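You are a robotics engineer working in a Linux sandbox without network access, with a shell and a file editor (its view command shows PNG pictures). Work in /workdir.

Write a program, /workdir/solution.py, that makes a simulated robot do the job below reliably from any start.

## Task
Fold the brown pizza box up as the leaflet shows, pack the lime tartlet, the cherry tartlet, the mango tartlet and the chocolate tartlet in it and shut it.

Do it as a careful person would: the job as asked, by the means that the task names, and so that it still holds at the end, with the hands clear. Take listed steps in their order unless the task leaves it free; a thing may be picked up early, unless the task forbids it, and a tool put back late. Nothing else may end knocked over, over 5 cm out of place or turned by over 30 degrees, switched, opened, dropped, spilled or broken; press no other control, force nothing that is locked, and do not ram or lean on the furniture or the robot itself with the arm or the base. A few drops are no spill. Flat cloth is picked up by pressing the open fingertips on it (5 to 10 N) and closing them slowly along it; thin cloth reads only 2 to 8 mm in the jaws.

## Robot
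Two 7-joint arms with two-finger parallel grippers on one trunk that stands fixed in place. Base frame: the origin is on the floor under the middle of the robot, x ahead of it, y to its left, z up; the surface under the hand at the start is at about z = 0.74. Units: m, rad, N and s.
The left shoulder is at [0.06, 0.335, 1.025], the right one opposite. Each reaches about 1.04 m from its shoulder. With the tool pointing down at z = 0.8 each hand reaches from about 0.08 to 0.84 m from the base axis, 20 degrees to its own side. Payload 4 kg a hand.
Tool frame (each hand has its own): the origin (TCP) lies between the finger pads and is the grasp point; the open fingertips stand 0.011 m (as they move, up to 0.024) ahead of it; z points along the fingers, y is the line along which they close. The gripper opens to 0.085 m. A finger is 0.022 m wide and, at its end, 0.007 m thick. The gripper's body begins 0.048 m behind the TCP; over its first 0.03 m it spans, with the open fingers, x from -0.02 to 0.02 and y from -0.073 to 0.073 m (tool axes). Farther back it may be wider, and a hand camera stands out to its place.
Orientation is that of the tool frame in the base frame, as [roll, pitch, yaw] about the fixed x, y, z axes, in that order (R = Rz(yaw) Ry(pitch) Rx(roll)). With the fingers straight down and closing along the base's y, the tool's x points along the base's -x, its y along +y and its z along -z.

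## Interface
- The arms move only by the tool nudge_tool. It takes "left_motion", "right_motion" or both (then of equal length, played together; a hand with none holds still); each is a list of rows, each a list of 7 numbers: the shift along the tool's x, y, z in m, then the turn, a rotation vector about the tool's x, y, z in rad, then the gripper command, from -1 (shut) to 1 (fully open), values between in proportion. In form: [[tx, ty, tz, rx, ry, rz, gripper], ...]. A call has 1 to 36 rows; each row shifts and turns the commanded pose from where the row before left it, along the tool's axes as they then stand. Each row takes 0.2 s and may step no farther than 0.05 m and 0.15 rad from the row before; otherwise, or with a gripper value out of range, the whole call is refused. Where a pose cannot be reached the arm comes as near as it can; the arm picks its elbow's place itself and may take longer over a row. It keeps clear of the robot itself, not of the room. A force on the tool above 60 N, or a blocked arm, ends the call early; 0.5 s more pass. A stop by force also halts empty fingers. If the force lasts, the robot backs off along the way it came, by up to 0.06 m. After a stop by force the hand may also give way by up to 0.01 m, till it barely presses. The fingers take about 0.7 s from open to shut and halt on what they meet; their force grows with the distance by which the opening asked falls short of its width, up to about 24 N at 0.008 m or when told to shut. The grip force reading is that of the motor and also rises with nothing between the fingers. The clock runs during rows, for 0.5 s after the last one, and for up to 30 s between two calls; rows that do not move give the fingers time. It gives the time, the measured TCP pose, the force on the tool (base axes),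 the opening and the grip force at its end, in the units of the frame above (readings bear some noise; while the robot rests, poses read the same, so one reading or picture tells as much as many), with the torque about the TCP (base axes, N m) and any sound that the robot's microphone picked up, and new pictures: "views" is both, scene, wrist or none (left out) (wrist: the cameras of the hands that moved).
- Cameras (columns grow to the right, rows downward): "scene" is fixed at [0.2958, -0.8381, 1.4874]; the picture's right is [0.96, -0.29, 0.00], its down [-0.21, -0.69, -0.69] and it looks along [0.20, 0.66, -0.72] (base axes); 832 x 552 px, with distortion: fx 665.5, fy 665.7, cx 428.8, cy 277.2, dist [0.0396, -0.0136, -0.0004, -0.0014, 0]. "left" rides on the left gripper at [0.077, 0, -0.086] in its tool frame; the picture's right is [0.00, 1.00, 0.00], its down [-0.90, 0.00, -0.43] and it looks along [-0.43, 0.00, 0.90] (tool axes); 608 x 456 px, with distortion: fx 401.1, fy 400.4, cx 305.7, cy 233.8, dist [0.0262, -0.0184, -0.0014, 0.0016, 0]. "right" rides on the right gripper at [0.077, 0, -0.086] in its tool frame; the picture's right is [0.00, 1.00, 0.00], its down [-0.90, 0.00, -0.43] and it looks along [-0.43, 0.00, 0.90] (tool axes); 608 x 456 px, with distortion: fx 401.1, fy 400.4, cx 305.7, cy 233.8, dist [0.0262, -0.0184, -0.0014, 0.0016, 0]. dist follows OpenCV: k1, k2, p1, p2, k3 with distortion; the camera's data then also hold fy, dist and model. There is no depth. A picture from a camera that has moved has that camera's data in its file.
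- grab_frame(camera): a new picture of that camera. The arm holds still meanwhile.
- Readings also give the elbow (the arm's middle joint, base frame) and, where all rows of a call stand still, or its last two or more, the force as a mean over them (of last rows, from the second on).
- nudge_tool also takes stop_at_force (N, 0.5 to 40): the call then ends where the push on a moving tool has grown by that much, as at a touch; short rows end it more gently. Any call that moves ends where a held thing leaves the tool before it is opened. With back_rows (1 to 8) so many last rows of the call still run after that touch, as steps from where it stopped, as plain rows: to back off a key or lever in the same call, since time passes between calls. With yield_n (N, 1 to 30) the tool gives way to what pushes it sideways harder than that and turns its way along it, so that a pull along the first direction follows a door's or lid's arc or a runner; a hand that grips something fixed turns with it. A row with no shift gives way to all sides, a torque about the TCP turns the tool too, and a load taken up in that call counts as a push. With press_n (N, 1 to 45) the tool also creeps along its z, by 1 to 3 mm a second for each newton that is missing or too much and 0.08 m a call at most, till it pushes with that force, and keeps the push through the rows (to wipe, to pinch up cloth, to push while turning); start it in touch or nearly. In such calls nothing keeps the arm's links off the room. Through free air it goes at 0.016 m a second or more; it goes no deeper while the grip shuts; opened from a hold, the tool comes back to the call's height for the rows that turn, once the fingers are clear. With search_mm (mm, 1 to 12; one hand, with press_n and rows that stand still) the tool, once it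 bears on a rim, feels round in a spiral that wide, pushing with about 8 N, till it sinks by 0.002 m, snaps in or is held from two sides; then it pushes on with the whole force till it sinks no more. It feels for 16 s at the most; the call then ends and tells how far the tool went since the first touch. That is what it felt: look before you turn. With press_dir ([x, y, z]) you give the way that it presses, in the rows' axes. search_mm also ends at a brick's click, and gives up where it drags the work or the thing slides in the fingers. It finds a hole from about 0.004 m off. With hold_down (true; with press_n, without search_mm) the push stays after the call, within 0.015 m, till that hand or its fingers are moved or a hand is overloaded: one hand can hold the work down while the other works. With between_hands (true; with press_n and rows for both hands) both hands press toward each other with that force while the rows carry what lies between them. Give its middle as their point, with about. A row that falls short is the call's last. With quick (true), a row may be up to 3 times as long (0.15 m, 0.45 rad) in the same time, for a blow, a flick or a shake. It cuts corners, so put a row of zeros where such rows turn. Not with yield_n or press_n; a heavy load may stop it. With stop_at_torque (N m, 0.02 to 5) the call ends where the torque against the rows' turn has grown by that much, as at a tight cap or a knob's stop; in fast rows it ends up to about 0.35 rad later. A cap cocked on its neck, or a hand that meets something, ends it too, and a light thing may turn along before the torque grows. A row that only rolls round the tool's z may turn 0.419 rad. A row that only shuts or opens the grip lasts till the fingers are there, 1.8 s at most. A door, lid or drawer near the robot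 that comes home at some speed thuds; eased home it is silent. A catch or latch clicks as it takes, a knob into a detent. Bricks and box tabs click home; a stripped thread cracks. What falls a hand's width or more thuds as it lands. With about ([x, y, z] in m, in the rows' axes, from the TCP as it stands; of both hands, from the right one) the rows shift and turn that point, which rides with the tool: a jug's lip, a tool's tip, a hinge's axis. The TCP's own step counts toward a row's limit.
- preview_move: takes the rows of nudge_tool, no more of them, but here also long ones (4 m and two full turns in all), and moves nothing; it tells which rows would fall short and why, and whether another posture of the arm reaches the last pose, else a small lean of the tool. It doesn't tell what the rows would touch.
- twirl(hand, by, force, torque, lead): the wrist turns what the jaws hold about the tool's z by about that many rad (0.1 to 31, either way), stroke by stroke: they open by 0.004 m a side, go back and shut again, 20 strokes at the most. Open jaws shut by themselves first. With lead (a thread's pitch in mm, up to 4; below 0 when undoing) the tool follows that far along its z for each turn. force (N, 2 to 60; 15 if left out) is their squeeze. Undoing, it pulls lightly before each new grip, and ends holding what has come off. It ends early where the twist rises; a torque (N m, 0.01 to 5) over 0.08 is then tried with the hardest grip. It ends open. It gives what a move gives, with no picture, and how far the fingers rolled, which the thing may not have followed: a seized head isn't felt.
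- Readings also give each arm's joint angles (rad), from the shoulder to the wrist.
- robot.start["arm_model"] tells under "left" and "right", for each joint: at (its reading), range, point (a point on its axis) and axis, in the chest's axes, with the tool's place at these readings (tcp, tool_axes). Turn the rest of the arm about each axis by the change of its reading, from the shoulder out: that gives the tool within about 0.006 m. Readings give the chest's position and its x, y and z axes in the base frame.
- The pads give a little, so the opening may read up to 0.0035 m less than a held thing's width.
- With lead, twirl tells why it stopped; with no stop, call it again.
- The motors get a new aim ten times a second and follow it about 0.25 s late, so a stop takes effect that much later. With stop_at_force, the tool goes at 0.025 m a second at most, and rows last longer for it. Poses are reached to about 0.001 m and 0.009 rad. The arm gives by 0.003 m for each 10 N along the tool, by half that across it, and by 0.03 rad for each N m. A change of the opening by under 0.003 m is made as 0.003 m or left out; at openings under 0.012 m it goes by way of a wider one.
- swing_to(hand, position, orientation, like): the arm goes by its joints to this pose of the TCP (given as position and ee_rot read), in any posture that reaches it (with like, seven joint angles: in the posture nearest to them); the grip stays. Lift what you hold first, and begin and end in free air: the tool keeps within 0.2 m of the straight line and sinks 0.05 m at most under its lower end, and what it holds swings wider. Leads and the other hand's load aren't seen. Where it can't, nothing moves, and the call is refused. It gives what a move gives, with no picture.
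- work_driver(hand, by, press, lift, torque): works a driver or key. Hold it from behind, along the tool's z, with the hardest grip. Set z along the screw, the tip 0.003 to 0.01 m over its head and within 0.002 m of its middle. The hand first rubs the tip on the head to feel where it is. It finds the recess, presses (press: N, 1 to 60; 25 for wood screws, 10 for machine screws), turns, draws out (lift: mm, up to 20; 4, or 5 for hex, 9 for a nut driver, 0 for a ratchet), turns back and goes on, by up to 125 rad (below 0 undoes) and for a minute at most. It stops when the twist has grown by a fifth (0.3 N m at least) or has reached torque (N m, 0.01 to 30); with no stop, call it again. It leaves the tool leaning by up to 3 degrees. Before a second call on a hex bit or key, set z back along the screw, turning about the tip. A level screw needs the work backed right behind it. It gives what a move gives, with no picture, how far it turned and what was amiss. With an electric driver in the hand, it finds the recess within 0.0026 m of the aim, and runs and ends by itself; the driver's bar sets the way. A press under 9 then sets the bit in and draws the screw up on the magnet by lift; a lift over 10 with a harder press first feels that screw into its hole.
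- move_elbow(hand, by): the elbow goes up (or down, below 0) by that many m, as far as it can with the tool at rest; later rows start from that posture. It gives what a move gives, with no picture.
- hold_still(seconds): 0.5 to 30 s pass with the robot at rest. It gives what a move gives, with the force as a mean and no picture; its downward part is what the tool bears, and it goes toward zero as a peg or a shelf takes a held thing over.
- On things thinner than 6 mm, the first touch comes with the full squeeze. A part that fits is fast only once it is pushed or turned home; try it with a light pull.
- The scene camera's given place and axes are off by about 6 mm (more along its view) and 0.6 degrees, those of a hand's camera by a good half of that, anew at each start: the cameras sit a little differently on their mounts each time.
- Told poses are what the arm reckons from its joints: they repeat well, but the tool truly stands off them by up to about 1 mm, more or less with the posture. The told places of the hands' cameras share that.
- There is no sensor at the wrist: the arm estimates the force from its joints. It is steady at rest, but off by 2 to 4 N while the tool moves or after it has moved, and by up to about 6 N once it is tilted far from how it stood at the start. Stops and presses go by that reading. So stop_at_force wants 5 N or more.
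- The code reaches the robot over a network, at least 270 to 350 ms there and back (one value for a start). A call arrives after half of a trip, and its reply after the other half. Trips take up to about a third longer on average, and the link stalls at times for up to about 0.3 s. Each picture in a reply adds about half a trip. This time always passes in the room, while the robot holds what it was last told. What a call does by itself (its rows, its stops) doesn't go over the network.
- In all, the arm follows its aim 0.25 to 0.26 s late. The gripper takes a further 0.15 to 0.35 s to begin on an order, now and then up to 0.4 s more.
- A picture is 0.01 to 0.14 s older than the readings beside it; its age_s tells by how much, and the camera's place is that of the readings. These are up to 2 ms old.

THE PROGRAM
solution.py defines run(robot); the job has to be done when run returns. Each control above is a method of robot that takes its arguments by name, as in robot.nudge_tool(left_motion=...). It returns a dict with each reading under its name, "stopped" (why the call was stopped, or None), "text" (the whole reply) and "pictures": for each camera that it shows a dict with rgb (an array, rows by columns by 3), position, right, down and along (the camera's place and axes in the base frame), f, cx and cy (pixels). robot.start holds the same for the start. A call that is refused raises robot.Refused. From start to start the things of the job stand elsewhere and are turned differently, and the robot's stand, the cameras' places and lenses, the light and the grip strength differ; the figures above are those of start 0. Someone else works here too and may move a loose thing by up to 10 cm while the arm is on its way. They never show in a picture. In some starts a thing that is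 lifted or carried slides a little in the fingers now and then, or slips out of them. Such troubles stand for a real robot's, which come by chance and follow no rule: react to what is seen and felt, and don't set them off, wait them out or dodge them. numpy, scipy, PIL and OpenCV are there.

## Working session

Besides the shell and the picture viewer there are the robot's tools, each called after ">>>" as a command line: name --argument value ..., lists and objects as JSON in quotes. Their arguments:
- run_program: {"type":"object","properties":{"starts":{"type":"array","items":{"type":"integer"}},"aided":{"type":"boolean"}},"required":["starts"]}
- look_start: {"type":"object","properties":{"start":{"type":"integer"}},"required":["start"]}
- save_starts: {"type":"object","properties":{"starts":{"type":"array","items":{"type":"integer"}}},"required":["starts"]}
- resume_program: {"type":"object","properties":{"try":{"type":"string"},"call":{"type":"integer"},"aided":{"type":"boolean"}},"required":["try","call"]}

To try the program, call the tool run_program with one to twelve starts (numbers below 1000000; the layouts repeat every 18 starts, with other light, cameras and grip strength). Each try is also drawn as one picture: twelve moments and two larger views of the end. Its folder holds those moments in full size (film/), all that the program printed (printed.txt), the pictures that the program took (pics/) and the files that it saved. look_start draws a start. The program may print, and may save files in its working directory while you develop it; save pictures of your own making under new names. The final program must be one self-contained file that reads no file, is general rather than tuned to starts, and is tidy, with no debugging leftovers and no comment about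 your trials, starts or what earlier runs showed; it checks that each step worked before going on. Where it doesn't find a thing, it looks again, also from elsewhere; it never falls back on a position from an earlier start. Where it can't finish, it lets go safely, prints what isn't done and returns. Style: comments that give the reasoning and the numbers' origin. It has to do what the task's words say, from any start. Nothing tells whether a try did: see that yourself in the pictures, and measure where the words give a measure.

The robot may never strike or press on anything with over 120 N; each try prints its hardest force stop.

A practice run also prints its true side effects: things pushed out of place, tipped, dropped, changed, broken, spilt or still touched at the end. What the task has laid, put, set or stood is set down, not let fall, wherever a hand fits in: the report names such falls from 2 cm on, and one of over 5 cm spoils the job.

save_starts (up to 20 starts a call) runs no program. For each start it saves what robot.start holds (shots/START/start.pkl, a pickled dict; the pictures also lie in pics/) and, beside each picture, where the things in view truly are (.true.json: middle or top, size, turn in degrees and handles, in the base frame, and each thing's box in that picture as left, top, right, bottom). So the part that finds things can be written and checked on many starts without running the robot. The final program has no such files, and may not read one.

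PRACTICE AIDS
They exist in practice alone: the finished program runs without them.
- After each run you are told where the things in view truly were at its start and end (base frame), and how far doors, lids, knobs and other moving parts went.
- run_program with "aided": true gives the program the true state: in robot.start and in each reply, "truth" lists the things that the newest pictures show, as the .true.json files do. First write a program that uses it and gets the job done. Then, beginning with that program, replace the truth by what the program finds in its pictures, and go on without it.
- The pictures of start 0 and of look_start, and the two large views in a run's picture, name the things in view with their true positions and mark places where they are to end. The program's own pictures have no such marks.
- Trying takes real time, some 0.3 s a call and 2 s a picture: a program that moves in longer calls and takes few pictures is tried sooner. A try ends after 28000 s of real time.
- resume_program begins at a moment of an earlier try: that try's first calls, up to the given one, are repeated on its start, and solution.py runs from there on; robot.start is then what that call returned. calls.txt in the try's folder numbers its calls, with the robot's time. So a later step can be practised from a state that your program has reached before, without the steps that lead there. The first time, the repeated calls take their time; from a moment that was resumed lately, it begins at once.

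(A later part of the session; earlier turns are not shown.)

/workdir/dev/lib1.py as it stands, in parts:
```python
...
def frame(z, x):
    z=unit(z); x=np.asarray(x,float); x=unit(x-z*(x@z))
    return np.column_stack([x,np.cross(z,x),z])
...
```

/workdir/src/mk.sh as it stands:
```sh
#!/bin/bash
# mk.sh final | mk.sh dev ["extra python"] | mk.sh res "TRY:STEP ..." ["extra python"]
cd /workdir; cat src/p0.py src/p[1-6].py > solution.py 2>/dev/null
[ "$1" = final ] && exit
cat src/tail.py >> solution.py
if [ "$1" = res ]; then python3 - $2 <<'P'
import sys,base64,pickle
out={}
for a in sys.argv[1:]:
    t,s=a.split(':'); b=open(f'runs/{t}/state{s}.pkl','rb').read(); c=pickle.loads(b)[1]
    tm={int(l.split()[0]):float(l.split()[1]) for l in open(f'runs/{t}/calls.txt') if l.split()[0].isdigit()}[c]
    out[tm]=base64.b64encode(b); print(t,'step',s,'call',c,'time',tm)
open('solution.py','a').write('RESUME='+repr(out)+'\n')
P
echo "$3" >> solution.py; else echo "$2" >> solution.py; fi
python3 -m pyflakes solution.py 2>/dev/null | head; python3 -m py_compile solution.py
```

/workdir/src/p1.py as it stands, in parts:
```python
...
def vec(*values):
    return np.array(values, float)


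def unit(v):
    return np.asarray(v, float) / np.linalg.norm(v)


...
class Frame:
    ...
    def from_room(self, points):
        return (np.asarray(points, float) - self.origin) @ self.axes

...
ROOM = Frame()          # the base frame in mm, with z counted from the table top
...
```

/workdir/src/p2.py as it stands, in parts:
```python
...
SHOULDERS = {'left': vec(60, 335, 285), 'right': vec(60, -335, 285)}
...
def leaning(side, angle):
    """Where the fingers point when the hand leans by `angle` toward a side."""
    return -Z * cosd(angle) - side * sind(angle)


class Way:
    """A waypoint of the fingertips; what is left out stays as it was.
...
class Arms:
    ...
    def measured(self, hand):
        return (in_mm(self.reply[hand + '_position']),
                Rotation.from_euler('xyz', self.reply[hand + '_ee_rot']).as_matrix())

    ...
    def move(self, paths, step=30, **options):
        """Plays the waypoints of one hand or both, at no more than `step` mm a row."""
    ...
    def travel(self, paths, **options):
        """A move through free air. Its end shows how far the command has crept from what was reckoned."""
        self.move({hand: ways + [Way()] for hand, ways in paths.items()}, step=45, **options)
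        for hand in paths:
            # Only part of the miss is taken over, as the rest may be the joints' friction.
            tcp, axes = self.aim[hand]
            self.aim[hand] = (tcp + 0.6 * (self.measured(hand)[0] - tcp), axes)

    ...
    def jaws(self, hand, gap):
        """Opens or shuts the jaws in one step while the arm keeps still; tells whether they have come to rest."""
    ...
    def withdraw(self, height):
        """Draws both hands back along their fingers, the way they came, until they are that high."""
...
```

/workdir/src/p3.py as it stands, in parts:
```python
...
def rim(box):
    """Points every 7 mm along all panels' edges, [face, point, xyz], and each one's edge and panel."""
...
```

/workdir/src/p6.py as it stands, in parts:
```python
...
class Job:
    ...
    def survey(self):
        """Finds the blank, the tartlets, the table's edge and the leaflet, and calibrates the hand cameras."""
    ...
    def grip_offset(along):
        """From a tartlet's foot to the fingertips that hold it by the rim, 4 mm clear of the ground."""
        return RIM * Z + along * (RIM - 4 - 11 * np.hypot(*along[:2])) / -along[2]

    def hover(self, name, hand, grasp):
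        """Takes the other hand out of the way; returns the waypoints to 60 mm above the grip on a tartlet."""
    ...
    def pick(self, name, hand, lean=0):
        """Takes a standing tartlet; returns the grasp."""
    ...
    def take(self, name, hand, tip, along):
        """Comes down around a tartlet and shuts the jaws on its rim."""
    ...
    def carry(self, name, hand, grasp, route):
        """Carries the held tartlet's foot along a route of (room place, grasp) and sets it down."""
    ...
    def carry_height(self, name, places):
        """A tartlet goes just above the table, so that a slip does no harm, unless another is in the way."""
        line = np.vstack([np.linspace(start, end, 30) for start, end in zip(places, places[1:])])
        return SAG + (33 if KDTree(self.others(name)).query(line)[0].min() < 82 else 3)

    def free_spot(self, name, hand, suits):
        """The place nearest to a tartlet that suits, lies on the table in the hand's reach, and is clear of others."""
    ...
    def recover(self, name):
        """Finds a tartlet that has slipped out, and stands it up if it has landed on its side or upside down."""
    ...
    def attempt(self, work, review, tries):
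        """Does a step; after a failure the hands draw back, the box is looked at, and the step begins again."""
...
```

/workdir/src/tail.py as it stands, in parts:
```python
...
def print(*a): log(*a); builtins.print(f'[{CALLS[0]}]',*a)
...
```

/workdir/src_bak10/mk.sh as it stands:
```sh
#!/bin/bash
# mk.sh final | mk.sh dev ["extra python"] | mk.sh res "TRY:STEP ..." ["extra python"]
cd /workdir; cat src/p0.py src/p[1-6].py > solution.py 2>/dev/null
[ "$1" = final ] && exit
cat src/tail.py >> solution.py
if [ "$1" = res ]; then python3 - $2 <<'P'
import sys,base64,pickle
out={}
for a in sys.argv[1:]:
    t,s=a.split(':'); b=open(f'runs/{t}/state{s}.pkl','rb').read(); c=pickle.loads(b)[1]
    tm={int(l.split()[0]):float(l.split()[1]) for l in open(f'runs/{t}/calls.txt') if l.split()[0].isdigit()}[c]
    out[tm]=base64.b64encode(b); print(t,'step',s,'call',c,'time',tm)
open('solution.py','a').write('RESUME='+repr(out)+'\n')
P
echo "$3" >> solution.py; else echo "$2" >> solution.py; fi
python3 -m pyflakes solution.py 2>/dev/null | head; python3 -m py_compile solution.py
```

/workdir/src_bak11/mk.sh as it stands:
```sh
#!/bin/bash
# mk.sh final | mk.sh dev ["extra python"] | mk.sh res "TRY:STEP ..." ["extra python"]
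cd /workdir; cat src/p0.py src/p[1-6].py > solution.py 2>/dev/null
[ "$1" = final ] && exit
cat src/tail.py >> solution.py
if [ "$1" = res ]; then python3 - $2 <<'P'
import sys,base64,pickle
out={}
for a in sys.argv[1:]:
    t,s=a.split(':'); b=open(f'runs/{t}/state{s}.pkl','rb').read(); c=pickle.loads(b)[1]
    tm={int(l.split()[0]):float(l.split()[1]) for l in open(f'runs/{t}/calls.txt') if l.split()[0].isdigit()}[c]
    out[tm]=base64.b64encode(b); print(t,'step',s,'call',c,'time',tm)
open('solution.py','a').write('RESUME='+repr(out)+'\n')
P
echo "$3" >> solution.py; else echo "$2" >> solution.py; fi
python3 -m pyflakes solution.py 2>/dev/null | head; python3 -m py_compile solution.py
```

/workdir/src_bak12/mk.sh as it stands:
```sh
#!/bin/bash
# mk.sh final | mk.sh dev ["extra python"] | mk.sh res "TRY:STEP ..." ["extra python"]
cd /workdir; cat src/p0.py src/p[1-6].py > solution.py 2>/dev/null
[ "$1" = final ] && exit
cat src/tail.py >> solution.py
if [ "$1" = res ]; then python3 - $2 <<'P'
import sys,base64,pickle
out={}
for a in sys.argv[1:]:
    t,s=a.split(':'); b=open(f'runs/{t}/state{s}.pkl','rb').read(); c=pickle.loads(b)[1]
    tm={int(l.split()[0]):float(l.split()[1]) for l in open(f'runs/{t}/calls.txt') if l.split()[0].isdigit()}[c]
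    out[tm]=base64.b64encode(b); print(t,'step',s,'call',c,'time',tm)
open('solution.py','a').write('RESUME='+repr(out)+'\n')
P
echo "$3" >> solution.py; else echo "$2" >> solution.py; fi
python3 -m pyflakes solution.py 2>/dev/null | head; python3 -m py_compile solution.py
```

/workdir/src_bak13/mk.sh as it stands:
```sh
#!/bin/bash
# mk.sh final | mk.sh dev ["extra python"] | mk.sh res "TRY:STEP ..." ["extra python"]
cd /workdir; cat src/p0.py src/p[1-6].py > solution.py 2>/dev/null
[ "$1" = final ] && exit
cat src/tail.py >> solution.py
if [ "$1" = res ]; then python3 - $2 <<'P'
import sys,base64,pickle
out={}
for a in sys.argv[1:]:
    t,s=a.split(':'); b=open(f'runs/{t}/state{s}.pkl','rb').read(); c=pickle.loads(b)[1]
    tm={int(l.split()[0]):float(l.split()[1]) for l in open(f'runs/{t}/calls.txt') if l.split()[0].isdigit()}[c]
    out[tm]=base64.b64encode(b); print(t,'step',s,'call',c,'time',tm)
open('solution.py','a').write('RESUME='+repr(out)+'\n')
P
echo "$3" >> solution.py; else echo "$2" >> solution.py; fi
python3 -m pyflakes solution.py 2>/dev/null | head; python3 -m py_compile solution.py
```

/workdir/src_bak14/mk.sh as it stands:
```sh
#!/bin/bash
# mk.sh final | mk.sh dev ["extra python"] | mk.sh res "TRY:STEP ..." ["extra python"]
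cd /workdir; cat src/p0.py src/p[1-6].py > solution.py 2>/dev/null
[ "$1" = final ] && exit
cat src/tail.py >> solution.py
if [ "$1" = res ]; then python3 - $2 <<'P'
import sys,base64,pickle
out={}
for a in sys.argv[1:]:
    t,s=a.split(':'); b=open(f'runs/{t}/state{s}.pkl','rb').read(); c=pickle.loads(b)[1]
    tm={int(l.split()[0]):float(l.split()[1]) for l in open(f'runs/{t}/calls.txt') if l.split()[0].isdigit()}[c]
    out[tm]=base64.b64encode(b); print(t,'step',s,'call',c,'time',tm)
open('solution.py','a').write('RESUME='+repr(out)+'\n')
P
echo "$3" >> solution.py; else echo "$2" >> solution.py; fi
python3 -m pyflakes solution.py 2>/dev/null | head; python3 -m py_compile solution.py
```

```bash
cd /workdir && cat > dev/r2.py <<'E'
def tip_over(job,name,h,last):
    "practice: lays a tartlet upside down"
    a=job.arms; a.frame=ROOM; sh=SHOULDERS[h]*vec(1,1,0); edges=rim(job.box)[0][0,::3]
    def roomy(places):
        room = np.linalg.norm(places[:, None, :2] - edges[:, :2], axis=2) - 0.9 * edges[:, 2]
        return (room.min(1) > 130) & (np.linalg.norm(places - sh, axis=1) < 520) & (places @ sh > 0)
    spot=job.free_spot(name,h,roomy); sq=unit(np.cross(spot-sh,np.sign(sh[1])*Z))
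    g=job.pick(name,h); low=job.carry_height(name,[job.tartlets[name],spot])*Z
    job.carry(name,h,g,[(job.tartlets[name]+low,g),(spot+low,(-Z,sq)),(spot,(-Z,sq))])
    place=job.tartlets[name]; g=(leaning(sq,43),sq)
    a.travel({h:job.hover(name,h,g)}); job.take(name,h,place+job.grip_offset(g[0]),g[0])
    with suppress(Trouble):
        a.move({h:[Way(place+45*Z),Way(place+45*Z,leaning(sq,0),sq),Way(place+45*Z,leaning(sq,last),sq)]})
    print('lean',np.degrees(np.arccos(-a.measured(h)[1][2,2])))
    a.jaws(h,75); a.move({h:[Way(place+125*Z,leaning(sq,-50),sq),Way(place+160*Z,-Z,-X)]})
    job.lost=name; job.fallen.add(name)
def dump(job,tag):
    d={k:v for k,v in job.__dict__.items() if k!='arms'}; d['box']=(job.box.frame.pose,job.box.frame.hand,job.box.folds); d['table']=(job.table.edge,job.table.leaflet[::7].astype(np.int16),np.packbits(job.table.top))
    pickle.dump((0,CALLS[0],d,None),open(f'state{tag}.pkl','wb'))
def EXP(job,first):
    job.survey(); job.attempt(job.place_blank,(),4)
    for name,last in (('lime',-80),('cherry',-88)):
        h=job.rear if job.box.frame.from_room(job.tartlets[name])[1]>100 else job.front
        try:
            tip_over(job,name,h,last); dump(job,name); print('TIPPED',name,job.tartlets[name])
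            for i in range(2):
                try: job.recover(name); print('STANDS',name); break
                except Trouble as t: print('trouble',t); job.arms.withdraw(130)
        except Trouble as t:
            print('setup trouble',t)
            with suppress(Trouble): job.arms.withdraw(130)
    return False
E
src/mk.sh dev "$(cat dev/r2.py)" && echo ok
```

```text
ok
```

>>> run_program --starts '[258,260,263,265]'

```text
start 258: the program ran to its end; ended at 438 s after 147 calls; force stops 0; side effects: none; picture: runs/109_start258/film.png
truly, at the start (base frame, m): brown pizza box middle [0.609, -0.133, 0.741], turned 5.0 degrees; lime tartlet middle [0.512, 0.276, 0.755], turned 56.0 degrees; brown pizza box inside top [0.609, -0.131, 0.743], turned 5.0 degrees; cherry tartlet middle [0.546, -0.415, 0.755], turned -139.0 degrees; mango tartlet middle [0.709, 0.263, 0.755], turned 47.0 degrees; chocolate tartlet middle [0.675, -0.465, 0.755], turned -177.0 degrees; brown pizza box lid flap middle [0.578, 0.205, 0.741], turned to 0.0 degrees (shut 90.0, open 0.0); brown pizza box left lid wing middle [0.484, 0.091, 0.741], turned to 0.0 degrees (shut 90.0, open 0.0); brown pizza box lid middle [0.588, 0.097, 0.741], turned to 0.0 degrees (shut 90.0, open 0.0); brown pizza box right lid wing middle [0.691, 0.11, 0.741], turned to 0.0 degrees (shut 90.0, open 0.0); brown pizza box left back ear middle [0.486, -0.026, 0.741], turned to 0.0 degrees (shut 90.0, open 0.0); brown pizza box back wall middle [0.598, -0.015, 0.741], turned to -0.0 degrees (shut 90.0, open 0.0); brown pizza box left front ear middle [0.508, -0.263, 0.741], turned to 0.0 degrees (shut 90.0, open 0.0); brown pizza box left side middle [0.497, -0.144, 0.741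], turned to 0.0 degrees (shut 90.0, open 0.0); brown pizza box front wall middle [0.62, -0.251, 0.741], turned to -0.0 degrees (shut 90.0, open 0.0); brown pizza box wall top middle [0.623, -0.276, 0.741], turned to 0.0 degrees (shut 90.0, open 0.0)
truly, at the end (base frame, m): brown pizza box middle [0.524, -0.103, 0.741], turned 0.0 degrees; lime tartlet middle [0.46, 0.455, 0.755], turned 92.0 degrees; brown pizza box inside top [0.524, -0.101, 0.743], turned 0.0 degrees; cherry tartlet middle [0.517, -0.458, 0.755], turned 177.0 degrees; mango tartlet middle [0.709, 0.263, 0.755], turned 47.0 degrees; chocolate tartlet middle [0.675, -0.465, 0.755], turned -177.0 degrees; brown pizza box lid middle [0.523, 0.128, 0.741], turned to 0.0 degrees (shut 90.0, open 0.0); brown pizza box front wall middle [0.524, -0.221, 0.742], turned to 0.0 degrees (shut 90.0, open 0.0); brown pizza box lid flap middle [0.523, 0.237, 0.741], turned to 0.0 degrees (shut 90.0, open 0.0); brown pizza box wall top middle [0.524, -0.246, 0.742], turned to -0.0 degrees (shut 90.0, open 0.0); brown pizza box right lid wing middle [0.627, 0.131, 0.742], turned to 0.0 degrees (shut 90.0, open 0.0); brown pizza box left lid wing middle [0.42, 0.131, 0.741], turned to 0.0 degrees (shut 90.0, open 0.0); brown pizza box inner wall middle [0.524, -0.271, 0.742], turned to -0.0 degrees (shut 90.0, open 0.0); brown pizza box left front ear middle [0.411, -0.223, 0.742], turned to 0.1 degrees (shut 90.0, open 0.0); brown pizza box left side middle [0.41, -0.103, 0.741], turned to 0.0 degrees (shut 90.0, open 0.0); brown pizza box right front ear middle [0.637, -0.223, 0.742], turned to 0.0 degrees (shut 90.0, open 0.0)
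truly, parts that move: brown pizza box lid flap turns from 90 (shut) to 0 (open) degrees: 0 at the start, 0 to 0 on the way, 0 at the end; brown pizza box left lid wing turns from 90 (shut) to 0 (open) degrees: 0 at the start, 0 to 0 on the way, 0 at the end; brown pizza box lid turns from 90 (shut) to 0 (open) degrees: 0 at the start, 0 to 0 on the way, 0 at the end; brown pizza box right lid wing turns from 90 (shut) to 0 (open) degrees: 0 at the start, 0 to 0 on the way, 0 at the end; brown pizza box left back ear turns from 90 (shut) to 0 (open) degrees: 0 at the start, 0 to 0 on the way, 0 at the end; brown pizza box back wall turns from 90 (shut) to 0 (open) degrees: -0 at the start, -0 to -0 on the way, -0 at the end; brown pizza box left front ear turns from 90 (shut) to 0 (open) degrees: 0 at the start, 0 to 0.1 on the way, 0.1 at the end; brown pizza box left side turns from 90 (shut) to 0 (open) degrees: 0 at the start, 0 to 0 on the way, 0 at the end
[43] lean 80.15771389248917
[46] TIPPED lime [469.9 389.9   0. ]
[51]   stray [464. 436.   0.] 0.68382984
[51]   fit False  up -2024 [467. 427.] h0 | flat 3099 [464. 433.] h0 | side 983 [458. 442.] h120 | tilt 3123 [461. 430.] h-150 |
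[57]   turn False [461. 430.   0.] [464. 432.   0.] tilt 159.0 0.0 0.0 -2
[67]   stray [464. 438.   0.] 0.68502444
[67]   fit False  up -1877 [467. 429.] h0 | flat 3025 [464. 435.] h0 | side 898 [458. 444.] h105 | tilt 2932 [461. 435.] h180 |
[77]   turn True [464. 435.   0.] [464. 435.   0.] tilt 180.0 39.999999999999986 -50.0 8.0
[88]   fit True  up 3809 [460. 457.] h0 | flat -1136 [442. 460.] h0 | side 2541 [460. 451.] h-60 | tilt -769 [460. 454.] h-90 |
[88] STANDS lime
[105] lean 87.31909415452739
[108] TIPPED cherry [ 542.2 -425.3    0. ]
[113]   stray [ 514. -476.    0.] 0.7737456
[113]   fit False  up -1379 [ 514. -467.] h0 | flat 2875 [ 514. -473.] h0 | side 866 [ 520. -476.] h-60 | tilt 3095 [ 514. -470.] h90 |
[119]   turn True [ 514. -470.    0.] [ 514. -470.    0.] tilt 159.0 39.99999999999999 -50.0 6.480599571304744
[130]   stray [ 516. -466.    0.] 0.77983046
[130]   fit False  up 1963 [ 516. -463.] h0 | flat -1506 [ 513. -475.] h0 | side 2736 [ 516. -460.] h75 | tilt -1034 [ 516. -469.] h60 |
[136]   turn True [ 516. -460.    0.] [ 516. -460.    0.] tilt 68.0 34.0 -34.0 0.0
[147]   fit True  up 3856 [ 516. -460.] h0 | flat -1228 [ 516. -460.] h0 | side 2488 [ 516. -454.] h90 | tilt -733 [ 516. -457.] h90 |
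[147] STANDS cherry

start 260: the program ran to its end; ended at 331 s after 106 calls; force stops 0; side effects: cherry tartlet was let fall 3 cm into its place; picture: runs/109_start260/film.png
truly, at the start (base frame, m): brown pizza box middle [0.541, -0.139, 0.741], turned -26.0 degrees; lime tartlet middle [0.447, 0.292, 0.755], turned 148.0 degrees; brown pizza box inside top [0.542, -0.138, 0.743], turned -26.0 degrees; cherry tartlet middle [0.506, -0.447, 0.755], turned 179.0 degrees; mango tartlet middle [0.59, 0.35, 0.755], turned -135.0 degrees; chocolate tartlet middle [0.609, -0.472, 0.755], turned 6.0 degrees; brown pizza box left lid wing middle [0.55, 0.117, 0.741], turned to 0.0 degrees (shut 90.0, open 0.0); brown pizza box left back ear middle [0.491, 0.016, 0.741], turned to 0.0 degrees (shut 90.0, open 0.0); brown pizza box lid middle [0.642, 0.069, 0.741], turned to 0.0 degrees (shut 90.0, open 0.0); brown pizza box back wall middle [0.593, -0.033, 0.741], turned to -0.0 degrees (shut 90.0, open 0.0); brown pizza box lid flap middle [0.689, 0.167, 0.741], turned to 0.0 degrees (shut 90.0, open 0.0); brown pizza box inner wall middle [0.468, -0.29, 0.741], turned to 0.0 degrees (shut 90.0, open 0.0); brown pizza box wall top middle [0.479, -0.268, 0.741], turned to 0.0 degrees (shut 90.0, open 0.0); brown pizza box left side middle [0.439, -0.09, 0.741], turned to 0.0 degrees (shut 90.0, open 0.0); brown pizza box front wall middle [0.49, -0.246, 0.741], turned to -0.0 degrees (shut 90.0, open 0.0); brown pizza box right lid wing middle [0.736, 0.026, 0.741], turned to 0.0 degrees (shut 90.0, open 0.0)
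truly, at the end (base frame, m): brown pizza box middle [0.544, -0.106, 0.742], turned -1.0 degrees; lime tartlet middle [0.419, 0.409, 0.755], turned -154.0 degrees; brown pizza box inside top [0.544, -0.104, 0.743], turned -1.0 degrees; cherry tartlet middle [0.525, -0.419, 0.755], turned 36.0 degrees; mango tartlet middle [0.59, 0.35, 0.755], turned -135.0 degrees; brown pizza box lid middle [0.549, 0.125, 0.741], turned to 0.0 degrees (shut 90.0, open 0.0); brown pizza box front wall middle [0.542, -0.224, 0.742], turned to -0.0 degrees (shut 90.0, open 0.0); brown pizza box wall top middle [0.542, -0.249, 0.741], turned to 0.0 degrees (shut 90.0, open 0.0); brown pizza box lid flap middle [0.551, 0.234, 0.741], turned to 0.0 degrees (shut 90.0, open 0.0); brown pizza box inner wall middle [0.541, -0.274, 0.742], turned to 0.0 degrees (shut 90.0, open 0.0); brown pizza box right lid wing middle [0.652, 0.126, 0.741], turned to 0.0 degrees (shut 90.0, open 0.0); brown pizza box left lid wing middle [0.445, 0.13, 0.742], turned to 0.0 degrees (shut 90.0, open 0.0); brown pizza box right front ear middle [0.655, -0.229, 0.742], turned to -0.0 degrees (shut 90.0, open 0.0); brown pizza box left front ear middle [0.429, -0.224, 0.742], turned to 0.0 degrees (shut 90.0, open 0.0); brown pizza box right side middle [0.657, -0.108, 0.742], turned to 0.0 degrees (shut 90.0, open 0.0); brown pizza box left side middle [0.431, -0.104, 0.742], turned to -0.0 degrees (shut 90.0, open 0.0)
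truly, parts that move: brown pizza box left lid wing turns from 90 (shut) to 0 (open) degrees: 0 at the start, 0 to 0 on the way, 0 at the end; brown pizza box left back ear turns from 90 (shut) to 0 (open) degrees: 0 at the start, 0 to 0.1 on the way, 0.1 at the end; brown pizza box lid turns from 90 (shut) to 0 (open) degrees: 0 at the start, 0 to 0 on the way, 0 at the end; brown pizza box back wall turns from 90 (shut) to 0 (open) degrees: -0 at the start, -0 to -0 on the way, -0 at the end; brown pizza box lid flap turns from 90 (shut) to 0 (open) degrees: 0 at the start, 0 to 0 on the way, 0 at the end; brown pizza box inner wall turns from 90 (shut) to 0 (open) degrees: 0 at the start, 0 to 0 on the way, 0 at the end; brown pizza box wall top turns from 90 (shut) to 0 (open) degrees: 0 at the start, 0 to 0 on the way, 0 at the end; brown pizza box left side turns from 90 (shut) to 0 (open) degrees: 0 at the start, 0 to 0 on the way, -0 at the end
[24] lean 80.09960522384509
[27] TIPPED lime [421.3 366.    0. ]
[32]   stray [422. 408.   0.] 0.6856065
[32]   fit False  up -2293 [422. 396.] h0 | flat 4507 [416. 402.] h0 | side 1755 [407. 411.] h135 | tilt 4668 [416. 405.] h60 |
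[38]   turn False [416. 405.   0.] [416. 402.   0.] tilt -159.0 0.0 0.0 -2
[48]   stray [418. 398.   0.] 0.7720711
[48]   fit False  up -2807 [424. 389.] h0 | flat 4187 [418. 398.] h0 | side 1653 [409. 407.] h135 | tilt 4635 [418. 401.] h90 |
[54]   turn True [418. 401.   0.] [418. 401.   0.] tilt -159.0 -50.0 40.0 6.480599571304744
[65]   stray [420. 404.   0.] 0.60995746
[65]   fit False  up -2624 [420. 407.] h0 | flat -67 [417. 398.] h0 | side 2187 [417. 407.] h105 | tilt 310 [420. 392.] h-60 |
[71]   turn True [417. 407.   0.] [417. 407.   0.] tilt -68.00000000000001 -34.0 34.000000000000014 0.0
[81]   fit True  up 5392 [420. 410.] h0 | flat -1665 [417. 410.] h0 | side 3887 [423. 407.] h-60 | tilt -1113 [420. 407.] h-30 |
[81] STANDS lime
[98] lean 87.2042797132626
[101] TIPPED cherry [ 505.7 -449.9    0. ]
[106]   fit True  up 4373 [ 526. -419.] h0 | flat -1289 [ 526. -422.] h0 | side 2695 [ 526. -416.] h105 | tilt -859 [ 526. -419.] h90 |
[106] STANDS cherry

start 263: the program ran to its end; ended at 531 s after 183 calls; force stops 0; side effects: tartlet broken; picture: runs/109_start263/film.png
truly, at the start (base frame, m): brown pizza box middle [0.594, 0.064, 0.741], turned 168.0 degrees; lime tartlet middle [0.614, 0.391, 0.755], turned 145.0 degrees; brown pizza box inside top [0.594, 0.062, 0.743], turned 168.0 degrees; cherry tartlet middle [0.48, -0.336, 0.755], turned 38.0 degrees; mango tartlet middle [0.799, 0.408, 0.755], turned -168.0 degrees; chocolate tartlet middle [0.679, -0.344, 0.755], turned -90.0 degrees; brown pizza box lid middle [0.546, -0.162, 0.741], turned to 0.0 degrees (shut 90.0, open 0.0); brown pizza box lid flap middle [0.524, -0.269, 0.741], turned to 0.0 degrees (shut 90.0, open 0.0); brown pizza box right lid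 wing middle [0.444, -0.144, 0.741], turned to 0.0 degrees (shut 90.0, open 0.0); brown pizza box left lid wing middle [0.647, -0.187, 0.741], turned to 0.0 degrees (shut 90.0, open 0.0); brown pizza box back wall middle [0.57, -0.052, 0.741], turned to -0.0 degrees (shut 90.0, open 0.0); brown pizza box right back ear middle [0.459, -0.028, 0.741], turned to 0.0 degrees (shut 90.0, open 0.0); brown pizza box left back ear middle [0.68, -0.075, 0.741], turned to 0.0 degrees (shut 90.0, open 0.0); brown pizza box right front ear middle [0.509, 0.205, 0.741], turned to -0.0 degrees (shut 90.0, open 0.0); brown pizza box inner wall middle [0.629, 0.228, 0.741], turned to 0.0 degrees (shut 90.0, open 0.0); brown pizza box wall top middle [0.624, 0.204, 0.741], turned to 0.0 degrees (shut 90.0, open 0.0)
truly, at the end (base frame, m): brown pizza box middle [0.553, 0.074, 0.742], turned 179.0 degrees; lime tartlet middle [0.553, 0.45, 0.755], turned -154.0 degrees; brown pizza box inside top [0.553, 0.072, 0.743], turned 179.0 degrees; cherry tartlet middle [0.463, -0.452, 0.763], turned -80.0 degrees; mango tartlet middle [0.799, 0.408, 0.755], turned -168.0 degrees; chocolate tartlet middle [0.679, -0.344, 0.755], turned -90.0 degrees; brown pizza box lid flap middle [0.549, -0.266, 0.742], turned to 0.0 degrees (shut 90.0, open 0.0); brown pizza box inner wall middle [0.555, 0.242, 0.742], turned to -0.0 degrees (shut 90.0, open 0.0); brown pizza box right lid wing middle [0.447, -0.159, 0.742], turned to 0.0 degrees (shut 90.0, open 0.0); brown pizza box right front ear middle [0.441, 0.196, 0.742], turned to 0.2 degrees (shut 90.0, open 0.0); brown pizza box wall top middle [0.555, 0.217, 0.742], turned to -0.0 degrees (shut 90.0, open 0.0); brown pizza box lid middle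 [0.55, -0.157, 0.742], turned to -0.0 degrees (shut 90.0, open 0.0); brown pizza box front wall middle [0.554, 0.192, 0.742], turned to 0.0 degrees (shut 90.0, open 0.0); brown pizza box left lid wing middle [0.654, -0.161, 0.741], turned to -0.0 degrees (shut 90.0, open 0.0); brown pizza box left front ear middle [0.667, 0.193, 0.742], turned to 0.0 degrees (shut 90.0, open 0.0)
truly, parts that move: brown pizza box lid turns from 90 (shut) to 0 (open) degrees: 0 at the start, 0 to 0 on the way, -0 at the end; brown pizza box lid flap turns from 90 (shut) to 0 (open) degrees: 0 at the start, 0 to 0 on the way, 0 at the end; brown pizza box right lid wing turns from 90 (shut) to 0 (open) degrees: 0 at the start, 0 to 0 on the way, 0 at the end; brown pizza box left lid wing turns from 90 (shut) to 0 (open) degrees: 0 at the start, 0 to 0 on the way, -0 at the end; brown pizza box back wall turns from 90 (shut) to 0 (open) degrees: -0 at the start, -0 to -0 on the way, 0 at the end; brown pizza box right back ear turns from 90 (shut) to 0 (open) degrees: 0 at the start, 0 to 0 on the way, 0 at the end; brown pizza box left back ear turns from 90 (shut) to 0 (open) degrees: 0 at the start, 0 to 0 on the way, 0 at the end; brown pizza box right front ear turns from 90 (shut) to 0 (open) degrees: -0 at the start, -0 to 0.2 on the way, 0.2 at the end
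[24] lean 79.81302171591173
[27] TIPPED lime [571.8 395.9   0. ]
[32]   stray [556. 440.   0.] 0.78664196
[32]   fit False  up -1705 [565. 446.] h0 | flat 3174 [559. 440.] h0 | side 883 [559. 446.] h75 | tilt 3212 [562. 440.] h60 |
[38]   turn False [562. 440.   0.] [560. 438.   0.] tilt -159.0 0.0 0.0 -2
[48]   stray [558. 436.   0.] 0.79401857
[48]   fit False  up -2011 [561. 445.] h0 | flat 3151 [558. 436.] h0 | side 959 [558. 442.] h75 | tilt 3268 [558. 439.] h90 |
[54]   turn True [558. 439.   0.] [558. 439.   0.] tilt -159.0 -50.0 40.0 6.480599571304744
[65]   stray [554. 442.   0.] 0.65050274
[65]   fit False  up -1841 [548. 436.] h0 | flat -180 [551. 439.] h0 | side 1548 [554. 448.] h75 | tilt -14 [551. 433.] h-150 |
[71]   turn False [554. 448.   0.] [554. 450.   0.] tilt -68.0 0.0 0.0 6.661202366238076
[82]   stray [556. 446.   0.] 0.6725489
[82]   fit False  up -1760 [556. 440.] h0 | flat -250 [553. 440.] h0 | side 1702 [553. 449.] h105 | tilt -26 [562. 437.] h-30 |
[90]   turn True [553. 449.   0.] [553. 449.   0.] tilt -68.00000000000001 -34.0 34.000000000000014 0.0
[100]   fit True  up 3770 [555. 449.] h0 | flat -1259 [552. 452.] h0 | side 2622 [552. 446.] h-105 | tilt -794 [552. 446.] h-120 |
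[100] STANDS lime
[117] lean 86.97499714096035
[120] TIPPED cherry [ 470.3 -413.5    0. ]
[125]   stray [ 466. -446.    0.] 0.7647166
[125]   fit False  up -1951 [ 466. -449.] h0 | flat 2324 [ 466. -446.] h0 | side 827 [ 463. -452.] h-105 | tilt 2991 [ 466. -449.] h-120 |
[131]   turn True [ 466. -449.    0.] [ 466. -449.    0.] tilt -159.0 -50.0 40.0 6.480599571304744
[142]   stray [ 462. -454.    0.] 0.6194746
[142]   fit False  up -1894 [ 468. -451.] h0 | flat -703 [ 468. -451.] h0 | side 1349 [ 462. -457.] h-105 | tilt -468 [ 462. -442.] h90 |
[161] trouble the cherry tartlet is not in the fingers
[167]   stray [ 462. -454.    0.] 0.54201746
[167]   fit False  up -2010 [ 465. -448.] h0 | flat -1319 [ 468. -451.] h0 | side 977 [ 462. -457.] h-105 | tilt -1010 [ 465. -445.] h30 |
[182] trouble the cherry tartlet is not in the fingers

start 265: the program ran to its end; ended at 427 s after 140 calls; force stops 0; side effects: none; picture: runs/109_start265/film.png
truly, at the start (base frame, m): brown pizza box middle [0.594, 0.038, 0.741], turned 21.0 degrees; lime tartlet middle [0.524, 0.456, 0.755], turned 36.0 degrees; brown pizza box inside top [0.593, 0.039, 0.743], turned 21.0 degrees; cherry tartlet middle [0.521, -0.352, 0.755], turned 170.0 degrees; mango tartlet middle [0.764, 0.333, 0.755], turned -83.0 degrees; chocolate tartlet middle [0.637, -0.342, 0.755], turned -146.0 degrees; brown pizza box lid middle [0.51, 0.253, 0.741], turned to 0.0 degrees (shut 90.0, open 0.0); brown pizza box left lid wing middle [0.412, 0.218, 0.741], turned to 0.0 degrees (shut 90.0, open 0.0); brown pizza box back wall middle [0.551, 0.148, 0.741], turned to -0.0 degrees (shut 90.0, open 0.0); brown pizza box left front ear middle [0.532, -0.116, 0.741], turned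 to 0.0 degrees (shut 90.0, open 0.0); brown pizza box left back ear middle [0.446, 0.106, 0.741], turned to 0.0 degrees (shut 90.0, open 0.0); brown pizza box right lid wing middle [0.606, 0.293, 0.741], turned to 0.0 degrees (shut 90.0, open 0.0); brown pizza box lid flap middle [0.471, 0.354, 0.741], turned to 0.0 degrees (shut 90.0, open 0.0); brown pizza box right back ear middle [0.656, 0.188, 0.741], turned to 0.0 degrees (shut 90.0, open 0.0); brown pizza box inner wall middle [0.654, -0.119, 0.741], turned to 0.0 degrees (shut 90.0, open 0.0); brown pizza box wall top middle [0.646, -0.096, 0.741], turned to 0.0 degrees (shut 90.0, open 0.0)
truly, at the end (base frame, m): brown pizza box middle [0.549, -0.074, 0.741], turned 0.0 degrees; lime tartlet middle [0.496, 0.502, 0.755], turned -131.0 degrees; brown pizza box inside top [0.549, -0.072, 0.743], turned 0.0 degrees; mango tartlet middle [0.764, 0.333, 0.755], turned -83.0 degrees; chocolate tartlet middle [0.637, -0.342, 0.755], turned -146.0 degrees; brown pizza box lid middle [0.551, 0.157, 0.742], turned to 0.0 degrees (shut 90.0, open 0.0); brown pizza box front wall middle [0.549, -0.192, 0.742], turned to 0.0 degrees (shut 90.0, open 0.0); brown pizza box lid flap middle [0.551, 0.266, 0.742], turned to 0.0 degrees (shut 90.0, open 0.0); brown pizza box wall top middle [0.549, -0.217, 0.742], turned to 0.0 degrees (shut 90.0, open 0.0); brown pizza box inner wall middle [0.549, -0.241, 0.742], turned to 0.0 degrees (shut 90.0, open 0.0); brown pizza box left lid wing middle [0.447, 0.161, 0.742], turned to 0.0 degrees (shut 90.0, open 0.0); brown pizza box right lid wing middle [0.654, 0.16, 0.741], turned to -0.0 degrees (shut 90.0, open 0.0); brown pizza box left front ear middle [0.436, -0.194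, 0.742], turned to 0.0 degrees (shut 90.0, open 0.0); brown pizza box right front ear middle [0.662, -0.195, 0.742], turned to 0.0 degrees (shut 90.0, open 0.0); brown pizza box left side middle [0.436, -0.073, 0.741], turned to 0.0 degrees (shut 90.0, open 0.0); brown pizza box right side middle [0.663, -0.074, 0.742], turned to 0.0 degrees (shut 90.0, open 0.0)
truly, parts that move: brown pizza box lid turns from 90 (shut) to 0 (open) degrees: 0 at the start, 0 to 0 on the way, 0 at the end; brown pizza box left lid wing turns from 90 (shut) to 0 (open) degrees: 0 at the start, 0 to 0 on the way, 0 at the end; brown pizza box back wall turns from 90 (shut) to 0 (open) degrees: -0 at the start, -0 to -0 on the way, 0 at the end; brown pizza box left front ear turns from 90 (shut) to 0 (open) degrees: 0 at the start, 0 to 0 on the way, 0 at the end; brown pizza box left back ear turns from 90 (shut) to 0 (open) degrees: 0 at the start, 0 to 0 on the way, 0 at the end; brown pizza box right lid wing turns from 90 (shut) to 0 (open) degrees: 0 at the start, 0 to 0 on the way, -0 at the end; brown pizza box lid flap turns from 90 (shut) to 0 (open) degrees: 0 at the start, 0 to 0 on the way, 0 at the end; brown pizza box right back ear turns from 90 (shut) to 0 (open) degrees: 0 at the start, 0 to 0 on the way, 0 at the end
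[24] lean 79.98848566383064
[27] TIPPED lime [524.6 455.8  -0. ]
[32]   stray [508. 512.   0.] 0.7876614
[32]   fit False  up -1591 [511. 503.] h0 | flat 2809 [508. 509.] h0 | side 1217 [511. 518.] h90 | tilt 2885 [511. 509.] h30 |
[38]   turn False [511. 509.   0.] [512. 510.   0.] tilt -159.0 0.0 0.0 -2
[48]   stray [510. 510.   0.] 0.79835004
[48]   fit False  up -1910 [507. 498.] h0 | flat 3021 [510. 507.] h0 | side 1277 [510. 519.] h90 | tilt 3164 [507. 507.] h180 |
[56]   turn False [507. 507.   0.] [506. 504.   0.] tilt 159.0 0.0 0.0 -2
[66]   stray [498. 508.   0.] 0.79796016
[66]   fit False  up -1432 [501. 499.] h0 | flat 3272 [504. 511.] h0 | side 1296 [501. 517.] h105 | tilt 3423 [501. 508.] h-150 |
[72]   turn False [501. 508.   0.] [500. 510.   0.] tilt 159.0 0.0 0.0 -2
[82]   stray [494. 508.   0.] 0.8
[82]   fit False  up -1356 [497. 508.] h0 | flat 3220 [497. 514.] h0 | side 1147 [494. 517.] h90 | tilt 3436 [497. 511.] h-90 |
[88]   turn True [497. 511.   0.] [497. 511.   0.] tilt 159.0 39.99999999999999 -50.0 6.480599571304744
[99]   fit True  up 2714 [495. 507.] h0 | flat -1309 [492. 513.] h0 | side 3112 [495. 501.] h-75 | tilt -772 [492. 510.] h-90 |
[105]   turn True [495.1 501.3   0. ] [495.1 501.3   0. ] tilt 68.0 34.0 -34.0 0.0
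[115]   fit True  up 3677 [495. 503.] h0 | flat -1231 [495. 503.] h0 | side 2843 [495. 497.] h-75 | tilt -731 [495. 497.] h-90 |
[115] STANDS lime
[132] lean 86.91770143432073
[135] TIPPED cherry [ 517.7 -396.1    0. ]
[140]   fit True  up 3731 [ 504. -489.] h0 | flat -1193 [ 504. -486.] h0 | side 2650 [ 504. -483.] h75 | tilt -706 [ 504. -483.] h90 |
[140] STANDS cherry
```

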